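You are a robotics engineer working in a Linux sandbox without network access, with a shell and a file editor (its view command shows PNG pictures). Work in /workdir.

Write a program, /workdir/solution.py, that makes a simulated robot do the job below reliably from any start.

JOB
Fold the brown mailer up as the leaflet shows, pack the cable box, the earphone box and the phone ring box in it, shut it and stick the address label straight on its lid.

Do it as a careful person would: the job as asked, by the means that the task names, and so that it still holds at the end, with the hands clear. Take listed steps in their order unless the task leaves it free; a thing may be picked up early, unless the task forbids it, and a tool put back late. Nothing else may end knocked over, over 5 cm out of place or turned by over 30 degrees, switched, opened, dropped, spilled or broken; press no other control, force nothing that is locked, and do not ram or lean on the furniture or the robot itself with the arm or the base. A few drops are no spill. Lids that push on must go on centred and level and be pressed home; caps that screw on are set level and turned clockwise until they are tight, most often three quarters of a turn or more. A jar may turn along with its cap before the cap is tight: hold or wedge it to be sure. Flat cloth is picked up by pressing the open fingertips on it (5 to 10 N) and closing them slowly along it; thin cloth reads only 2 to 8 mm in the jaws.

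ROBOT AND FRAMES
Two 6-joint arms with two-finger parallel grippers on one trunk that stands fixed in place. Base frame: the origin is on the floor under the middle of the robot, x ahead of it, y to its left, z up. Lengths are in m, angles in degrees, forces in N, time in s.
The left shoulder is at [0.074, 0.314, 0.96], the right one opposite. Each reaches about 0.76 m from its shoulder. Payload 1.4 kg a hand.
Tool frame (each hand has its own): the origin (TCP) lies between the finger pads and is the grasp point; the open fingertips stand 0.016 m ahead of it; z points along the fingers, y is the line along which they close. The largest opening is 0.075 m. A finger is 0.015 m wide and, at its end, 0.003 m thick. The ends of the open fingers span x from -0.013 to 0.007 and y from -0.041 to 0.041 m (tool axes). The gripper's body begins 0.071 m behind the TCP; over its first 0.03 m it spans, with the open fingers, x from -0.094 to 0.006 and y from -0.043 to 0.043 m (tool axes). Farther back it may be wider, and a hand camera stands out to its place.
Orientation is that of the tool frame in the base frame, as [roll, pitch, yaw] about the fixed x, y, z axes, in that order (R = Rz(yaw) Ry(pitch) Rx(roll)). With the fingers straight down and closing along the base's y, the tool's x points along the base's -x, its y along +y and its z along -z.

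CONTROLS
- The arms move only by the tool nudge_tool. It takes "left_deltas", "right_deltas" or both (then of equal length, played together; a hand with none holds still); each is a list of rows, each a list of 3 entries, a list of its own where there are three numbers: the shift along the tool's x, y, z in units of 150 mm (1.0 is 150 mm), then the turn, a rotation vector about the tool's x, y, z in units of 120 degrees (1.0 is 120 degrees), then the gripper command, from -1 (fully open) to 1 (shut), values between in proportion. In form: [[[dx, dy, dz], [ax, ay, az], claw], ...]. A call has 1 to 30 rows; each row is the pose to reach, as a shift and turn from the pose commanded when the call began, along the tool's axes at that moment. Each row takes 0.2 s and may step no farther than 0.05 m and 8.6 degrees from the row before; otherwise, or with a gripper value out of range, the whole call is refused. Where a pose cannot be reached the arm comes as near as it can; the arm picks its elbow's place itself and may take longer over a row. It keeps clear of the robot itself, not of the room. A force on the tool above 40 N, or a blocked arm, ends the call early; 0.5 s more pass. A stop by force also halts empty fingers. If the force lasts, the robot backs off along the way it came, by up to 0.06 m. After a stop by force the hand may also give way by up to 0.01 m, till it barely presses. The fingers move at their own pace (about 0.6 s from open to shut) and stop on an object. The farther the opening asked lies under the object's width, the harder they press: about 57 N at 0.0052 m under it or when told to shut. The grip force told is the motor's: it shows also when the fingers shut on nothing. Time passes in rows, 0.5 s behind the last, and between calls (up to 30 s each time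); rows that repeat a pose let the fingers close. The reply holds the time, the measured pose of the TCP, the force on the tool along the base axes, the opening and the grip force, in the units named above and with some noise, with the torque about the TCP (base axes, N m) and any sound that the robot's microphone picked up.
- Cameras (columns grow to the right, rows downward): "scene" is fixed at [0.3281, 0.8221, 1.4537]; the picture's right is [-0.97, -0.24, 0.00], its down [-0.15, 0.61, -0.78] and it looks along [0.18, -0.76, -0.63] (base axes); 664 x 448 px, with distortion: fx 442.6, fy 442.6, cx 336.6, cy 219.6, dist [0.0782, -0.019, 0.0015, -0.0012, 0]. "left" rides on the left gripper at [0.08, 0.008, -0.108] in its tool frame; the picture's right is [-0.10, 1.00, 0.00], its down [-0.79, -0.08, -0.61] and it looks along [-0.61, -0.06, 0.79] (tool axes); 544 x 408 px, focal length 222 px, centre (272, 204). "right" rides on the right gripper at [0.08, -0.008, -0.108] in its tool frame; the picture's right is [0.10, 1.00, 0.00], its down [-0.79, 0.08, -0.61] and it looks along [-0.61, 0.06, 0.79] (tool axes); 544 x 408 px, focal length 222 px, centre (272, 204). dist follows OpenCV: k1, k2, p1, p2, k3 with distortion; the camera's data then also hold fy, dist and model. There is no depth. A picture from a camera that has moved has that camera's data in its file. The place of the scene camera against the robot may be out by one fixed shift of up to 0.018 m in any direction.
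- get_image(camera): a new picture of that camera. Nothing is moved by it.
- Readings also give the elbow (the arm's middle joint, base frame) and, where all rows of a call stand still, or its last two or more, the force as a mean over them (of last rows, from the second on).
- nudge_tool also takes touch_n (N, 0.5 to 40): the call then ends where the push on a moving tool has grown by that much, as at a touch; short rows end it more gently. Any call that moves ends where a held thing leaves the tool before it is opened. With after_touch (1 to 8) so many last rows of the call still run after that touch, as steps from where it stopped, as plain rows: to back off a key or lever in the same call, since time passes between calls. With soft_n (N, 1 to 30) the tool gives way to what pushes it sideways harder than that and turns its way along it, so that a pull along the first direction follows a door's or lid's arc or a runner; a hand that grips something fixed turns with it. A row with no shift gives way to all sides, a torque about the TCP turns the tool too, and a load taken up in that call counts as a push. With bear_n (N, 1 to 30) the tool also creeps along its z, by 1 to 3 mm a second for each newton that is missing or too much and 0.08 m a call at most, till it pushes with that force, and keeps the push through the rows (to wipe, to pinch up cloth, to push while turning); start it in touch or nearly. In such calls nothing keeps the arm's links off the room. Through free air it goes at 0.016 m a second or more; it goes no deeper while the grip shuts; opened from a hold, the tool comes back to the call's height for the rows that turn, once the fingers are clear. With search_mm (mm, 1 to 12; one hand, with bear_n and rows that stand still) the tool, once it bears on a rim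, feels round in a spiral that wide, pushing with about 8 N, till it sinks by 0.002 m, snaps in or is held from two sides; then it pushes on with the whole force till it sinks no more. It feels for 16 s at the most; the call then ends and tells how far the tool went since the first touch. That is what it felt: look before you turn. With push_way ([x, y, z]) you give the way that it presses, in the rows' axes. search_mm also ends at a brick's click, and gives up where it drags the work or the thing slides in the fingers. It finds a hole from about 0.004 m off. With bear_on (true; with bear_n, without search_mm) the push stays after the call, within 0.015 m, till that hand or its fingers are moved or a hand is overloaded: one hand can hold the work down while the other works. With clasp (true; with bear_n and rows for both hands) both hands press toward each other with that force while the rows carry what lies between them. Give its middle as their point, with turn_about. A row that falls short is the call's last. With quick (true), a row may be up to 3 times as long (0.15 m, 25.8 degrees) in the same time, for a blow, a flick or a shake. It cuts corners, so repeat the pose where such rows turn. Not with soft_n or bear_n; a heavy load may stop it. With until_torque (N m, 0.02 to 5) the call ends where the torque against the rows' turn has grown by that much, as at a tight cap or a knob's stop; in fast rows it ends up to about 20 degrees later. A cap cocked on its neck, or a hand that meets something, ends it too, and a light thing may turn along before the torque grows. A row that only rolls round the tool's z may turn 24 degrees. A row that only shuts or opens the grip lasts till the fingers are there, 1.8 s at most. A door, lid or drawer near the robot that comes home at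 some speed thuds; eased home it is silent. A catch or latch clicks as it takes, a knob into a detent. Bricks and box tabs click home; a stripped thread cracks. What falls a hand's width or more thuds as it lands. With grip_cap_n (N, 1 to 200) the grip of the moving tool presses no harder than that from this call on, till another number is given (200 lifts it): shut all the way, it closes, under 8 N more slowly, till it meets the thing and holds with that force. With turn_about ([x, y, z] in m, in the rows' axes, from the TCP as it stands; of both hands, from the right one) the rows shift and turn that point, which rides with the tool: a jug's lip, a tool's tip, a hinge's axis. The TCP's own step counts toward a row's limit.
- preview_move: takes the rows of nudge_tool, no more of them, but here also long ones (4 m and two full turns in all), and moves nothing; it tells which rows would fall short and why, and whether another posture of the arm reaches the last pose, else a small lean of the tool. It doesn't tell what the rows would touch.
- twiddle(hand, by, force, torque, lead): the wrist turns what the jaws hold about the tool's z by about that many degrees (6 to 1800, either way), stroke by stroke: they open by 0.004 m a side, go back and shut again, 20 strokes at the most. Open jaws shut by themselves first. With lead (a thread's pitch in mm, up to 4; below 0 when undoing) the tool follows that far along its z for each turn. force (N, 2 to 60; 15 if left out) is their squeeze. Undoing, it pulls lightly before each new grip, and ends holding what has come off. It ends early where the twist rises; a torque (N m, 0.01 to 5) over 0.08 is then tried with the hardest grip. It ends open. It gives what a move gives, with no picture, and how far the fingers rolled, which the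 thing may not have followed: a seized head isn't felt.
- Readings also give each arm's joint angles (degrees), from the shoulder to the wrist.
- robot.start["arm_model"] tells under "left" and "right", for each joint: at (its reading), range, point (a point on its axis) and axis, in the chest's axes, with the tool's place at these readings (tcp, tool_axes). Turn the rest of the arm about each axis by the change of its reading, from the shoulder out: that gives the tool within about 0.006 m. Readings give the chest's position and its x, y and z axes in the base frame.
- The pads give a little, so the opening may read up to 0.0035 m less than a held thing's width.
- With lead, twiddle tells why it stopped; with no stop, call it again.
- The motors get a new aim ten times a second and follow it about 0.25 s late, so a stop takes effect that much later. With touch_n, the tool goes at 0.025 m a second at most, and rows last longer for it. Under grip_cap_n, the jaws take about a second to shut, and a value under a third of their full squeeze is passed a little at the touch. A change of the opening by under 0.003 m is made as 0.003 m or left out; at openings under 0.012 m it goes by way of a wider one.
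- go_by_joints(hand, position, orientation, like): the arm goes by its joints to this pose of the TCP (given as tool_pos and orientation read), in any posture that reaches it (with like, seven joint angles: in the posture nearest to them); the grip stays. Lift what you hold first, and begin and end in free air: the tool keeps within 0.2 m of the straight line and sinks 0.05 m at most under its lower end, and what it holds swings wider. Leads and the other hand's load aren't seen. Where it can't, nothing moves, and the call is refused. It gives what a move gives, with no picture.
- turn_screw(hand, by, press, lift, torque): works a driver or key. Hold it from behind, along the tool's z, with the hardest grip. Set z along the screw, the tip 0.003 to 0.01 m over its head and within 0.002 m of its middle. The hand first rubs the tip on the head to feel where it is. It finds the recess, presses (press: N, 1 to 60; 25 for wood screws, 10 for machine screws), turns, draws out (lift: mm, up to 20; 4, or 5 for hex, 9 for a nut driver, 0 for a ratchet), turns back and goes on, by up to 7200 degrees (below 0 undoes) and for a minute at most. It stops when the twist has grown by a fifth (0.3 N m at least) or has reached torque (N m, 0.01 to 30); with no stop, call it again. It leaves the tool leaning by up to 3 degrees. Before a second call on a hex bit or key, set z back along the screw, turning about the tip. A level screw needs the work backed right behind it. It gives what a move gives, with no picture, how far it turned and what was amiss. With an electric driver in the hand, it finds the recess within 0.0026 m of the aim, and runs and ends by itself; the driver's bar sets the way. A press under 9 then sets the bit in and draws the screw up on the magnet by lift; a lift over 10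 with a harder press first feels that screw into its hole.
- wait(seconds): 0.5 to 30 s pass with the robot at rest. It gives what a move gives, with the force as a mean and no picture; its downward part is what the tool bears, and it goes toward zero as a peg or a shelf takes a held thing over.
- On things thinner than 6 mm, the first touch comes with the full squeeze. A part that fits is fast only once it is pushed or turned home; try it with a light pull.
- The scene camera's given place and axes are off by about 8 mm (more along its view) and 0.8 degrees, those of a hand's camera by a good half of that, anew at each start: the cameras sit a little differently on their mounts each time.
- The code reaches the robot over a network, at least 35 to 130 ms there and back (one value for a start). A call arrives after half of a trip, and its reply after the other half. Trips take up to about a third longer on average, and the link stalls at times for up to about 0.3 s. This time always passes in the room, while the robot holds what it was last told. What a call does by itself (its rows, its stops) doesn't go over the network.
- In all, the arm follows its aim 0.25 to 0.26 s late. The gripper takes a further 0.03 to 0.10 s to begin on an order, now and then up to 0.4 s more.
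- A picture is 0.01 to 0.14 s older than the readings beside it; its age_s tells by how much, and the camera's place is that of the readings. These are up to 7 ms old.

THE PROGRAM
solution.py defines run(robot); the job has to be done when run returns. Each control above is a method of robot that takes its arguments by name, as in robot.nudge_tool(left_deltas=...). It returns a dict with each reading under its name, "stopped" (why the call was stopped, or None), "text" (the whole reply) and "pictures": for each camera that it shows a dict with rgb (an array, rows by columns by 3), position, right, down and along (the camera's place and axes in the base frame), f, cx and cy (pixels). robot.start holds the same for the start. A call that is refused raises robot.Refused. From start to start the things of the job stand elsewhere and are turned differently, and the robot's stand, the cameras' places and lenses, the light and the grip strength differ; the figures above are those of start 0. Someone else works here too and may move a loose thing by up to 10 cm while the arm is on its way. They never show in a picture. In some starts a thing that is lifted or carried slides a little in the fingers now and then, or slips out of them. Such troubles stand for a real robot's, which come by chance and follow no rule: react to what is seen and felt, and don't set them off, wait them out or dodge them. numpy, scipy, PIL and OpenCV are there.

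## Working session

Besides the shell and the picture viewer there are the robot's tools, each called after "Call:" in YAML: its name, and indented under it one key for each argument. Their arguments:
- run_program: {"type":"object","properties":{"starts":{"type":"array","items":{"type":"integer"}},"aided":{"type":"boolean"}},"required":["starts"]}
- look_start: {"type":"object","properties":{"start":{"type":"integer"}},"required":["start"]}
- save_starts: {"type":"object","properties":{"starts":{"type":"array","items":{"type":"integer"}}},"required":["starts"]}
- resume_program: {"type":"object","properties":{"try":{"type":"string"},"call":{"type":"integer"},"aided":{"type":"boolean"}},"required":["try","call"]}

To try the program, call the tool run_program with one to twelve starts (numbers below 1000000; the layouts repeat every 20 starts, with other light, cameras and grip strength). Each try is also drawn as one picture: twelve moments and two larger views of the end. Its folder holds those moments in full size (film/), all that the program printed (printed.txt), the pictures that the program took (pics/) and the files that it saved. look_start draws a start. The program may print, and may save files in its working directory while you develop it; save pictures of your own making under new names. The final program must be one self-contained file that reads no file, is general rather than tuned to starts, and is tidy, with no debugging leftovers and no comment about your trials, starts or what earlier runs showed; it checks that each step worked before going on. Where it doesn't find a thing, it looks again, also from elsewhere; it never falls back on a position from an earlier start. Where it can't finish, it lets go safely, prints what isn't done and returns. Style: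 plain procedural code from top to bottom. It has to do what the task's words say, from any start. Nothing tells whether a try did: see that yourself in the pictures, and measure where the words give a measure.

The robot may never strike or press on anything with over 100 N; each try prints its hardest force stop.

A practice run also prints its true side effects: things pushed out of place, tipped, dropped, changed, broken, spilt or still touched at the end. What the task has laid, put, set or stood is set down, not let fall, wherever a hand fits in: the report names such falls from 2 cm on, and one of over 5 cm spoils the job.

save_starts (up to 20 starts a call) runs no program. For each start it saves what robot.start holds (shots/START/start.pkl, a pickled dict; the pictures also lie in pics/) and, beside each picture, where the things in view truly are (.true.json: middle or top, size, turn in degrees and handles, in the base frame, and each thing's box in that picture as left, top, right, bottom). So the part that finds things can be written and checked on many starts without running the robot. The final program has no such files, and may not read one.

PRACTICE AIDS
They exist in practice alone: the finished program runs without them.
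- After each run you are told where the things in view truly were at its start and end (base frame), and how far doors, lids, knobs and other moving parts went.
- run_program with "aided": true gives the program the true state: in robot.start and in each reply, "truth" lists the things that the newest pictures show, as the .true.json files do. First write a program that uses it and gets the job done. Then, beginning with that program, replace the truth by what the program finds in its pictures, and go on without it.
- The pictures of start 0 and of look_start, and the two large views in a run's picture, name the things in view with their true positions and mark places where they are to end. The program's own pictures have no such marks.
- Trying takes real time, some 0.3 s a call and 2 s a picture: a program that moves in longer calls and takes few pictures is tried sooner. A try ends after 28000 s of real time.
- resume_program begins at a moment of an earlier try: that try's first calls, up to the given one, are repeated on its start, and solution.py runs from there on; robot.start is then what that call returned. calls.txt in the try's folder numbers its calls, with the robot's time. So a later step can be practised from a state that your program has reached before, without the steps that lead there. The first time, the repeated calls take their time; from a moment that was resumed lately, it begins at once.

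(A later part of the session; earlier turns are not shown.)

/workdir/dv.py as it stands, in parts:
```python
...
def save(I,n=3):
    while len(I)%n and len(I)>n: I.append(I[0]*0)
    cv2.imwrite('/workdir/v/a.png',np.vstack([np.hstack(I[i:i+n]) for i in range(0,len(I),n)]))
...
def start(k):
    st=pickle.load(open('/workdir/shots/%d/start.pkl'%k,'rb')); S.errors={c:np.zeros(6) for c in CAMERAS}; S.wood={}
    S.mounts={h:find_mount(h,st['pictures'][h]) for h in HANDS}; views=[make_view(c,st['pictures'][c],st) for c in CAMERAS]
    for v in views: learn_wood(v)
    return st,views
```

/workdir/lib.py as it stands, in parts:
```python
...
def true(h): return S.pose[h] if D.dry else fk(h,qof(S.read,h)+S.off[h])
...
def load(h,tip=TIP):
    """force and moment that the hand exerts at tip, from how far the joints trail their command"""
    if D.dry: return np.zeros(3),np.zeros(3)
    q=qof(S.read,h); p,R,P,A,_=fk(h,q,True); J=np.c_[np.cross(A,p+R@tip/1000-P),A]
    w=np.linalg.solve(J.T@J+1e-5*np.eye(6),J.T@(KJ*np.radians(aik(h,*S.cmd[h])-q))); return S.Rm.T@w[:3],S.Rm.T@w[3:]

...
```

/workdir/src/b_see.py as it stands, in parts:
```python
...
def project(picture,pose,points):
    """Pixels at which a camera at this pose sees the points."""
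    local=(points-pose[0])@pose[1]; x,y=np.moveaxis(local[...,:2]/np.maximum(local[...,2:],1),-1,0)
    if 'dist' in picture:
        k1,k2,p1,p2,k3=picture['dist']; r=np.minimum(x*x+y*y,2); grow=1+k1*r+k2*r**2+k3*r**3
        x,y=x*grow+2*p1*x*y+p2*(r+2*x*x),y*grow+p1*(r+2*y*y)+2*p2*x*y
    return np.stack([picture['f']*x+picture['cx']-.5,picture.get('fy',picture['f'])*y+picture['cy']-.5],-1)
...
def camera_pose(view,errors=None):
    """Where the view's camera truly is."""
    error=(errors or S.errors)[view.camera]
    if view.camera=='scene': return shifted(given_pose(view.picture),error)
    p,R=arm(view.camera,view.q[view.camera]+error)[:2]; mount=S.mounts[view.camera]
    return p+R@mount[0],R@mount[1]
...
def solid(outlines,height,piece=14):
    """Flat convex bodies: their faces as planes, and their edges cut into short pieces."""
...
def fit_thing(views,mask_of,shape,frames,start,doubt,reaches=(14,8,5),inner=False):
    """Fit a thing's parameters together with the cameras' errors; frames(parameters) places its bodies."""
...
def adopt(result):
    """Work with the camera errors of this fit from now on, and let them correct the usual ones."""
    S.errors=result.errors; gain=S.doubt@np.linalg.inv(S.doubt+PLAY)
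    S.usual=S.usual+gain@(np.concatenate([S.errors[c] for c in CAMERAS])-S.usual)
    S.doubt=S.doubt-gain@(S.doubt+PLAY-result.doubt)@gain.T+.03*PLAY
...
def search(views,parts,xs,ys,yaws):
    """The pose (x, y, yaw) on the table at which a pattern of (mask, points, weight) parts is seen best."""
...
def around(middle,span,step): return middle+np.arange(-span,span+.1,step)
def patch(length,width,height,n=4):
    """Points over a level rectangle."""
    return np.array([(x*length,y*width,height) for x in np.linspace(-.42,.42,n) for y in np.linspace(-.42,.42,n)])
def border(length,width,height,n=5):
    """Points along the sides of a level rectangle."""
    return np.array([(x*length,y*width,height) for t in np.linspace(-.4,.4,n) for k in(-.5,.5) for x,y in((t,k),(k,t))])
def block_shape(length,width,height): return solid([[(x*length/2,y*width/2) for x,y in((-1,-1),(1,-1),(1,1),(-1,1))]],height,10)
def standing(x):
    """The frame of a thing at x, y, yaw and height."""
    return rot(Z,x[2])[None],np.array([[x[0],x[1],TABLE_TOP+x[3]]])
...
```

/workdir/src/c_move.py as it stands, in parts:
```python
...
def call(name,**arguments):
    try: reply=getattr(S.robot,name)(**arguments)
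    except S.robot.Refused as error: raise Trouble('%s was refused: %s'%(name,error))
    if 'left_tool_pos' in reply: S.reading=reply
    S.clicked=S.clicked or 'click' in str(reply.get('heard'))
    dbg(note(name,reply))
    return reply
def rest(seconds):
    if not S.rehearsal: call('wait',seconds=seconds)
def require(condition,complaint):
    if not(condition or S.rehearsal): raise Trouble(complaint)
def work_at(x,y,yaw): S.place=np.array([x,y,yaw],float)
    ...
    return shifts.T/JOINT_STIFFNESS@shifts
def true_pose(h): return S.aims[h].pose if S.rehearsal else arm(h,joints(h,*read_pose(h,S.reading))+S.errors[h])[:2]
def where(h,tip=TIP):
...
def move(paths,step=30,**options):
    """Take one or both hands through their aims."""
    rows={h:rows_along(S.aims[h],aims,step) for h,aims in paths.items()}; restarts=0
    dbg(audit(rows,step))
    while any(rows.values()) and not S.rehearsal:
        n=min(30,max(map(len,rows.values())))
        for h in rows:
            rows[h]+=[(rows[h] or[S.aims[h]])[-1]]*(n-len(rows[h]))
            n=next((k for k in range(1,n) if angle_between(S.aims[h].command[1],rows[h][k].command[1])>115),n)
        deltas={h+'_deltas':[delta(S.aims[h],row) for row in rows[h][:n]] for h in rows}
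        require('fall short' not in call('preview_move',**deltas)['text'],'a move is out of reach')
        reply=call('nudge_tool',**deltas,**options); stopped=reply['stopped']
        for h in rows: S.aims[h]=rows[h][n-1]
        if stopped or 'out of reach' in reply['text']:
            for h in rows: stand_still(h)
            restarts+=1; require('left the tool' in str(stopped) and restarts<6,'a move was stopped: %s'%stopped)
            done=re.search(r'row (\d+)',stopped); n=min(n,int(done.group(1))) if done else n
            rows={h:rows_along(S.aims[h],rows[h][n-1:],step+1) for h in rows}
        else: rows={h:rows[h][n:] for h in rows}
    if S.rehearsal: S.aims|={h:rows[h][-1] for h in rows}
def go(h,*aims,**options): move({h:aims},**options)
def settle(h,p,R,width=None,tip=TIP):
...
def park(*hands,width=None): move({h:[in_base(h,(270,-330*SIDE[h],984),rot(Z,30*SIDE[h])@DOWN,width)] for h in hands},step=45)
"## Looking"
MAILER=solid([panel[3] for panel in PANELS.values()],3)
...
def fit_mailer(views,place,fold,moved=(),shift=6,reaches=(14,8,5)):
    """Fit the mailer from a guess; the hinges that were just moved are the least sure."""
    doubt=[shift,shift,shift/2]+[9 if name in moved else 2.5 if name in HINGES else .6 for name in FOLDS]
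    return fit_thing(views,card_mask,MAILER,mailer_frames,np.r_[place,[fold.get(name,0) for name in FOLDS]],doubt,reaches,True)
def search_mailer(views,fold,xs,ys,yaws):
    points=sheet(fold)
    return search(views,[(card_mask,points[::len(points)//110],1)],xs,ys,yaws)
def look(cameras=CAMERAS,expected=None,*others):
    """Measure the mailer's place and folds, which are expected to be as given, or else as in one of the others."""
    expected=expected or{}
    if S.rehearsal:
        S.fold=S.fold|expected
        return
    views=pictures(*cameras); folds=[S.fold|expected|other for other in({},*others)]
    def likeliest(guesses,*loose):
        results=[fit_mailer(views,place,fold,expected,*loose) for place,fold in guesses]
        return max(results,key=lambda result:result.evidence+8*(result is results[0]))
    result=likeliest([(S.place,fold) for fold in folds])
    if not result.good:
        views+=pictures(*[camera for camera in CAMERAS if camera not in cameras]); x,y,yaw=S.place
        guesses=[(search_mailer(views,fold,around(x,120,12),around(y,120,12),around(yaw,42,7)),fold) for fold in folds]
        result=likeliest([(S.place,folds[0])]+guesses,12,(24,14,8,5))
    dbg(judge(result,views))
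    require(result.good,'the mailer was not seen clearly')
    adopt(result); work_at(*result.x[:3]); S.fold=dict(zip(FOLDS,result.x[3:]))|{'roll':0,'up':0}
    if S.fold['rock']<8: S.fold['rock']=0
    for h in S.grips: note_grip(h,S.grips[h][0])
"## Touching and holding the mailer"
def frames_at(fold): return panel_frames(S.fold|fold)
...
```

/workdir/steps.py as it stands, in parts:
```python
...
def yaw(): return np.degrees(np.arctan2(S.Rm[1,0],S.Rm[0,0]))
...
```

```bash
cd /workdir; cat lay.py; cat cal_10.json; echo; cat cal_7.json; echo; cat box.py | head -60; python3 -c "
import json
for t in json.load(open('shots/4/pics/000_scene.true.json')) if 1 else []: print(str(t)[:260])
" | head -40
```

```text
import json,glob,numpy as np
L={}
for k in range(20):
    T={}
    for f in glob.glob('/workdir/shots/%d/pics/*.true.json'%k):
        for t in json.load(open(f))['things']: T[t['name']]=t
    L[k]=T
if __name__=='__main__':
  for k,T in L.items():
    print(k,*['%s %s %.0f'%(n[:7],np.round(np.array(T[n]['centre'][:2])*1000).astype(int),T[n]['yaw']) if n in T else n[:7]+' -' for n in('brown mailer','address label','label feeder','picking tray','leaflet')],sep=' | ')
  print(sorted(set(n for T in L.values() for n in T))); print(L[0]['address label'],L[0].get('label feeder'),L[0].get('leaflet'),L[0].get('picking tray'))
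{"left": [-0.2645586920694785, -0.4679508449274144, 0.9756207859768438, -0.7300002379209981, -0.35007276743703175, -0.02473800350503273], "right": [0.20435768902885948, -0.5363076619124232, 1.2009918645292086, -0.9615779267299862, 0.6436295519379651, 0.4781215986655988]}
{"left": [1.3029834831584985, -0.5048799554719208, 0.5363141148968641, -0.9521031519193451, 1.2037551319340616, -2.87949059115361], "right": [0.5578717393078442, -0.3387194374226553, 0.43577284154733065, -0.6435059798927457, 0.5724218116814589, -0.502793254180659]}
import numpy as np
from kin import rot
def mirror(P): return P+[(-x,y) for x,y in P[::-1]]
PAN={'base':(None,None,None,mirror([(88.3,-51.5),(88.3,51.5)])),
 'fw':('base',(0,-51.5),(-1,0),mirror([(85,-51.5),(85,-109.5)])),
 'bw':('base',(0,51.5),(1,0),mirror([(85,51.5),(85,109.3)])),
 'lid':('bw',(0,109.3),(1,0),mirror([(77,109.3),(77,209)])),
 'tuck':('lid',(0,209),(1,0),mirror([(73.3,209),(72,243),(66,256),(52,261.5)]))}
for s,n in((1,'r'),(-1,'l')):
    ear=[(85,108),(105.6,106),(131.3,91.8),(132.5,60.5),(128,54.5),(85,54.5)]
    PAN[n+'be']=('bw',(85*s,0),(0,-s),[(x*s,y) for x,y in ear])
    PAN[n+'fe']=('fw',(85*s,0),(0,-s),[(x*s,-y) for x,y in ear])
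    PAN[n+'ow']=('base',(88.3*s,0),(0,-s),[(88.3*s,-53.2),(146.4*s,-53.2),(146.4*s,53.2),(88.3*s,53.2)])
    PAN[n+'wt']=(n+'ow',(146.4*s,0),(0,-s),[(146.4*s,-49),(153.1*s,-49),(153.1*s,49),(146.4*s,49)])
    PAN[n+'iw']=(n+'wt',(153.1*s,0),(0,-s),[(153.1*s,-49),(208.6*s,-46.6),(208.6*s,46.6),(153.1*s,49)])
    PAN[n+'wing']=('lid',(76.8*s,0),(0,-s),[(x*s,y) for x,y in[(76.8,203),(126,186.6),(126.5,154.5),(112,135),(99,120.5),(86,113),(76.8,111.5)]])
def frames(**a):
    r=rot((-1,0,0),a.get('rock',0)); p=np.array([0,51.5,1.5]); t=p-r@p
    k=a.get('roll',0); q=rot((0,1,0),k); p=np.array([88.3*np.sign(k),0,1.5])
    F={'base':(q@r,q@(t-p)+p+(0,0,a.get('up',0)))}
    for n,(par,p,ax,_) in PAN.items():
        if par:
            r=rot((*ax,0),a.get(n,0)); p=np.array((*p,1.5)); R,t=F[par]; F[n]=(R@r,R@(p-r@p)+t)
    return F
def on(n,x,y,z=1.5,**a):
    R,t=frames(**a)[n]; return R@np.array((x,y,z),float)+t
def grid(x0,x1,y0,y1,z0,z1,s=9):
    ax=[np.linspace(a,b,int(abs(b-a)/s)+2) for a,b in((x0,x1),(y0,y1),(z0,z1))]
    P=np.stack(np.meshgrid(*ax,indexing='ij'),-1); m=np.ones(P.shape[:3],bool); m[1:-1,1:-1,1:-1]=False
    return P[m]
FZ=np.array([16,13,10,5,-1,-8,-15.5,-24,-33,-43,-53,-70]);FX=np.array([1,-1.5,-6.9,-11.4,-16.8,-23,-29,-36,-44,-53,-62,-80]);FT=np.array([3.2,3.2,3.3,3.6,4.3,5.2,7,10.5,14.5,18.5,22,24])
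FING=np.array([(x,y,z) for z,x0,t in zip(FZ,FX,FT) for x in np.linspace(x0,6.5,int((6.5-x0)/7)+2) for y in(0,t*(0.35+0.65*(x-x0)/(6.5-x0)))])
FINE=np.array([(x,y,z) for z in np.arange(16,-70,-2.5) for x0,t in[(np.interp(-z,-FZ,FX),np.interp(-z,-FZ,FT))] for x in np.linspace(x0,6.5,int((6.5-x0)/4)+2) for y in(0,t*(0.35+0.65*(x-x0)/(6.5-x0)))])
def fingers(w): return np.vstack([FINE*[1,-1,1]-[0,w/2,0],FINE+[0,w/2,0]])
def outside(Q,n):
    V=np.array(PAN[n][3]); E=np.roll(V,-1,0)-V
    N=E[:,::-1]*[1,-1]/np.linalg.norm(E,axis=1)[:,None]; N*=np.sign(((V-V.mean(0))*N).sum(1))[:,None]
    return (Q[...,:2]@N.T-(V*N).sum(1)).max(-1)
BULK=np.vstack([grid(-96,8,-44,44,-103,-70),grid(-74,-14,-28,28,-190,-100),grid(62,100,-28,12,-140,-88),grid(0,70,-16,6,-125,-105)])
def cloud(h,w):
    """finger A, finger B, bulk (tool frame, mm)"""
    return FING*[1,-1,1]-[0,w/2,0],FING+[0,w/2,0],BULK*[1,1 if h=='right' else -1,1]
def pdist(P,n,F):
    R,t=F[n]; Q=(P-t)@R; V=np.array(PAN[n][3]); E=np.roll(V,-1,0)-V
    N=E[:,::-1]*[1,-1]/np.linalg.norm(E,axis=1)[:,None]; N*=np.sign(((V-V.mean(0))*N).sum(1))[:,None]
    d=(Q[:,:2]@N.T-(V*N).sum(1)).max(1)
    return np.hypot(np.maximum(d,0),Q[:,2]-1.5)-1.5
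def clear(P,F,skip=()):
    return min((pdist(P,n,F).min(),n) for n in PAN if n not in skip)
def held(n,x,y,az,cam=1,**a):
    """tool pose gripping panel n at flat (x,y); az: flat direction from the grip to the hand's body; cam: side of the camera"""
    b=np.array([np.cos(np.radians(az)),np.sin(np.radians(az)),0]); z=-b; xt=cam*np.cross([0,0,1],b)
    R,t=frames(**a)[n]; return R@np.array((x,y,1.5))+t,R@np.array([xt,np.cross(z,xt),z]).T

def sheet(F,skip=()):
    """points spread over the panels"""
    out=[]
    for n,(R,t) in F.items():
        if n not in skip: out.append(PTS[n]@R.T+t)
    return np.vstack(out)
time_s
things
```

View /workdir/start0/pics/000_scene.png

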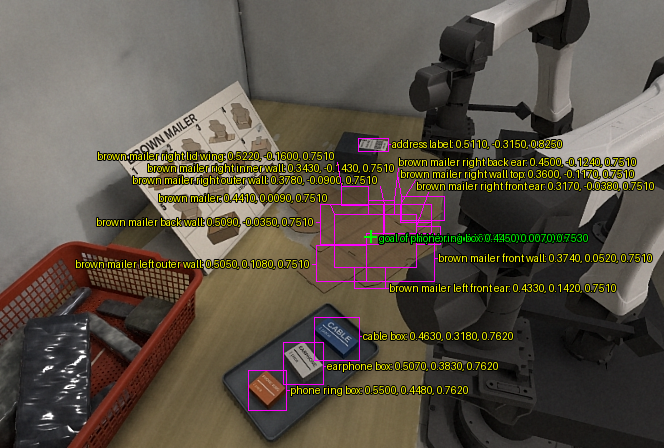

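```bash
cd /workdir; cat solution_dev.py; python3 - <<'E'
import re
p='src/c_move.py'; s=open(p).read()
s=s.replace("""def rest(seconds):
    if not S.rehearsal: call('wait',seconds=seconds)
""","""def rest(seconds): call('wait',seconds=seconds)
""").replace("if not(condition or S.rehearsal): raise","if not condition: raise").replace("S.aims[h].pose if S.rehearsal else ","").replace(" and not S.rehearsal:",":").replace("    if S.rehearsal: S.aims|={h:rows[h][-1] for h in rows}\n","").replace("""    expected=expected or{}
    if S.rehearsal:
        S.fold=S.fold|expected
        return
""","").replace("expected=None,*others","expected={},*others")
assert 'rehearsal' not in s
i=s.index('"## Looking"'); j=s.index('"## Touching and holding')
open('src/d_look.py','w').write(s[i:j]); open('src/e_hold.py','w').write(s[j:]); open(p,'w').write(s[:i])
E
cat >> src/d_look.py <<'E'
def find_block(views,mask_of,size,foot,xs,ys,yaws):
    """Search a part of the table for a block of one colour, and measure its x, y, yaw and height above the table."""
    length,width,height=size; top=foot+height
    guess=search(views,[(mask_of,patch(length,width,top),1),(mask_of,border(length+26,width+26,top),-.7)],xs,ys,yaws)
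    return fit_thing(views,mask_of,block_shape(*size),standing,np.r_[guess,foot],[8,8,10,1.5],(10,6,4))
def find_label(views): return find_block(views,label_mask,(56,78,1),74,range(280,620,9),range(-560,-180,9),around(-90,30,15))
def find_tray(views):
    guess=search(views,[(slate_mask,border(230,130,8),1),(slate_mask,border(285,185,8),-1)],range(220,660,14),range(130,560,14),range(0,180,10))
    return fit_thing(views,slate_mask,block_shape(250,150,14),standing,np.r_[guess,0],[12,12,8,.5],(18,10,6))
def leaning(x):
    """The frame of the leaflet at x, y and yaw."""
    return (rot(Z,x[2])@rot(X,60))[None],np.array([[x[0],x[1],TABLE_TOP]])
def find_leaflet(views):
    inside,beyond=[(border(420+grow,297+grow,0,8)+148*Y)@rot(X,60).T for grow in(-30,40)]
    guess=search(views,[(paper_mask,inside,1),(paper_mask,beyond,-1)],range(480,820,14),range(-260,260,14),around(-90,18,6))
    return fit_thing(views,paper_mask,solid([[(-210,0),(210,0),(210,297),(-210,297)]],2,20),leaning,guess,[15,15,5],(18,10,6))
E
cat > g1.py <<'E'
from dv import *
I=[]
for k in range(20):
    st,views=start(k); S.usual=np.zeros(18); S.doubt=np.diag(np.r_[[1.2]*12,[8]*3,[.7]*3]**2); T=LAY[k]; t0=time.time()
    g=search_mailer(views,{},range(200,520,12),range(-170,180,12),around(-90,60,6)); r=fit_mailer(views,g,{},(),12,(24,14,8,5))
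    tr=lambda n:np.r_[1000*np.array(T[n]['centre'][:2]),T[n]['yaw']] if n in T else np.zeros(3)
    out=[k,'blank',(g-tr('brown mailer')).round(),(r.x[:3]-tr('brown mailer')).round(),r.found,r.missed]; adopt(r)
    r=find_label(views); out+=['label',(r.x[:3]-tr('address label')).round(),r.found,r.missed]; lx=tr('address label')[0]
    r=find_tray(views); out+=['tray',r.x[:3].round(),r.found,r.missed]
    r=find_leaflet(views); out+=['leaf',(r.x[:3]-[lx,0,0]).round(),r.found,r.missed,'%.1fs'%(time.time()-t0)]
    print(*out)
E
python3 g1.py
```

```text
import sys; sys.path.insert(0,'/workdir')
from steps import *
def run(robot): runsteps(robot,'10',[square,tucklift,tuckpush,backfold,rock,frontfold,backpress,frontpush]+side('left')+side('right')+packing()+[lidgrip,flap,step(wing,'right'),step(wing,'left'),lidfold,shut,clear,labelpick,labellay])
0 blank [-13.  13.  -3.] [-6.  0. -0.] 198 9 label [-8. -1. -1.] 68 0 tray [525. 389.  55.] 174 10 leaf [223.  15. -98.] 131 22 1.6s
1 blank [-14.  -9.  -2.] [ 5.  4. -1.] 218 4 label [-1.  4. -0.] 42 2 tray [418. 402.  65.] 151 3 leaf [233.  38. -93.] 130 14 1.6s
2 blank [ 9.  5. -2.] [1. 3. 0.] 213 7 label [-3.  2. -0.] 40 2 tray [425. 357.  49.] 143 10 leaf [209. -36. -89.] 102 39 2.0s
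3 blank [10. 10.  2.] [8. 3. 0.] 208 6 label [ 1.  3. -1.] 40 0 tray [473. 291. 154.] 160 4 leaf [ 212. -108.  -97.] 80 40 1.5s
4 blank [-2. 29. -9.] [-3.  4. -0.] 218 20 label [242. 150. -22.] 24 46 tray [327. 313.  66.] 146 1 leaf [216. -77. -97.] 122 14 2.0s
5 blank [ 8.  6. -5.] [6. 1. 0.] 276 11 label [6. 3. 1.] 50 1 tray [443. 372.  45.] 186 2 leaf [246. -44. -88.] 132 6 1.4s
6 blank [ 5.  7. -5.] [ 1. -4. -0.] 259 17 label [ 5. -3.  1.] 22 0 tray [357. 396.  95.] 158 1 leaf [207.  41. -99.] 77 12 1.4s
7 blank [14. 22. -3.] [10.  2.  0.] 258 6 label [ 3.  0. -1.] 82 0 tray [452. 385. 128.] 107 4 leaf [239.  25. -94.] 136 11 1.9s
8 blank [-6. 27. -5.] [-1.  4.  1.] 260 10 label [3. 7. 1.] 33 1 tray [470. 471.  57.] 196 11 leaf [226.  96. -90.] 116 4 2.0s
9 blank [ 20. -19.  -3.] [ 1. -3. -2.] 264 15 label [-10.  -2.  -1.] 21 0 tray [413. 276.  91.] 186 2 leaf [ 222. -118.  -85.] 103 17 1.8s
10 blank [ 8. 11.  0.] [ 4. -1. -0.] 230 6 label [ 0.  1. -0.] 83 1 tray [596. 314. 128.] 169 8 leaf [ 244. -101.  -84.] 122 2 1.9s
11 blank [ 3. -5.  0.] [ 0. -2. -0.] 235 11 label [1. 0. 0.] 27 1 tray [444. 436. 152.] 196 4 leaf [230.  83. -99.] 143 11 2.4s
12 blank [10. -3.  2.] [ 2. -0.  1.] 259 11 label [ 8. -1.  1.] 40 0 tray [424. 333.  59.] 192 6 leaf [ 223. -100.  -92.] 99 13 2.0s
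13 blank [ 10. -17.   2.] [ 4. -0. -0.] 229 13 label [ 6. -2. -0.] 28 0 tray [417. 338. 143.] 134 3 leaf [245. -85. -85.] 109 5 1.8s
14 blank [30. -3. -5.] [ 2. -5.  1.] 218 66 label [ 7. -4.  1.] 23 0 tray [401. 325.  15.] 148 0 leaf [203.  -4. -86.] 83 11 2.1s
15 blank [ -1. -15.  -4.] [-2. -3. -0.] 189 38 label [-10.  -1.  -1.] 68 0 tray [320. 235. 167.] 145 8 leaf [ 217. -127.  -92.] 90 8 2.4s
16 blank [-17.  12.  -5.] [ 0. -0.  1.] 282 8 label [ 1.  2. -0.] 92 3 tray [506. 328. 167.] 161 8 leaf [210. -13. -85.] 110 14 2.8s
17 blank [-11.   6.  -3.] [ 3.  1. -0.] 241 5 label [-2.  2. -0.] 44 0 tray [466. 395.  34.] 121 1 leaf [221. -18. -95.] 147 24 3.0s
18 blank [-5. -6.  2.] [ -1. -10.  -0.] 183 44 label [ -5. -11.  -1.] 52 1 tray [418. 335.  95.] 180 2 leaf [238. -74. -83.] 96 18 1.5s
19 blank [-3.  4. -4.] [ 4. -1.  0.] 235 8 label [ 7. -2.  0.] 19 0 tray [434. 426.  62.] 219 14 leaf [240.  37. -96.] 126 8 1.5s
```

```bash
cd /workdir; ls src; cat > g2.py <<'E'
from dv import *
I=[]
for k in map(int,sys.argv[1:]):
    st,views=start(k); S.usual=np.zeros(18); S.doubt=np.diag(np.r_[[1.2]*12,[8]*3,[.7]*3]**2)
    g=search_mailer(views,{},range(200,520,12),range(-170,180,12),around(-90,60,6)); r=fit_mailer(views,g,{},(),12,(24,14,8,5)); adopt(r)
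    v=views[2]; im=(255*(v.picture['rgb'][...,::-1]/255.)**.7).astype(np.uint8).copy()
    def draw(P,col): cv2.polylines(im,[(project(v.picture,camera_pose(v),P)*16).astype(np.int32)],True,col,1,cv2.LINE_AA,4)
    R,t=leaning(find_leaflet(views).x); draw(np.array([(-210,0,0),(210,0,0),(210,297,0),(-210,297,0)])@R[0].T+t[0],(0,255,0))
    R,t=standing(find_tray(views).x); draw(np.array([(-125,-75,14),(125,-75,14),(125,75,14),(-125,75,14)])@R[0].T+t[0],(0,255,255))
    I.append(cv2.resize(im,(560,378),interpolation=cv2.INTER_AREA))
save(I)
E
python3 g2.py 2 3 4 6 14 15
```

```text
a_arm.py
b_see.py
c_move.py
d_look.py
e_hold.py
```

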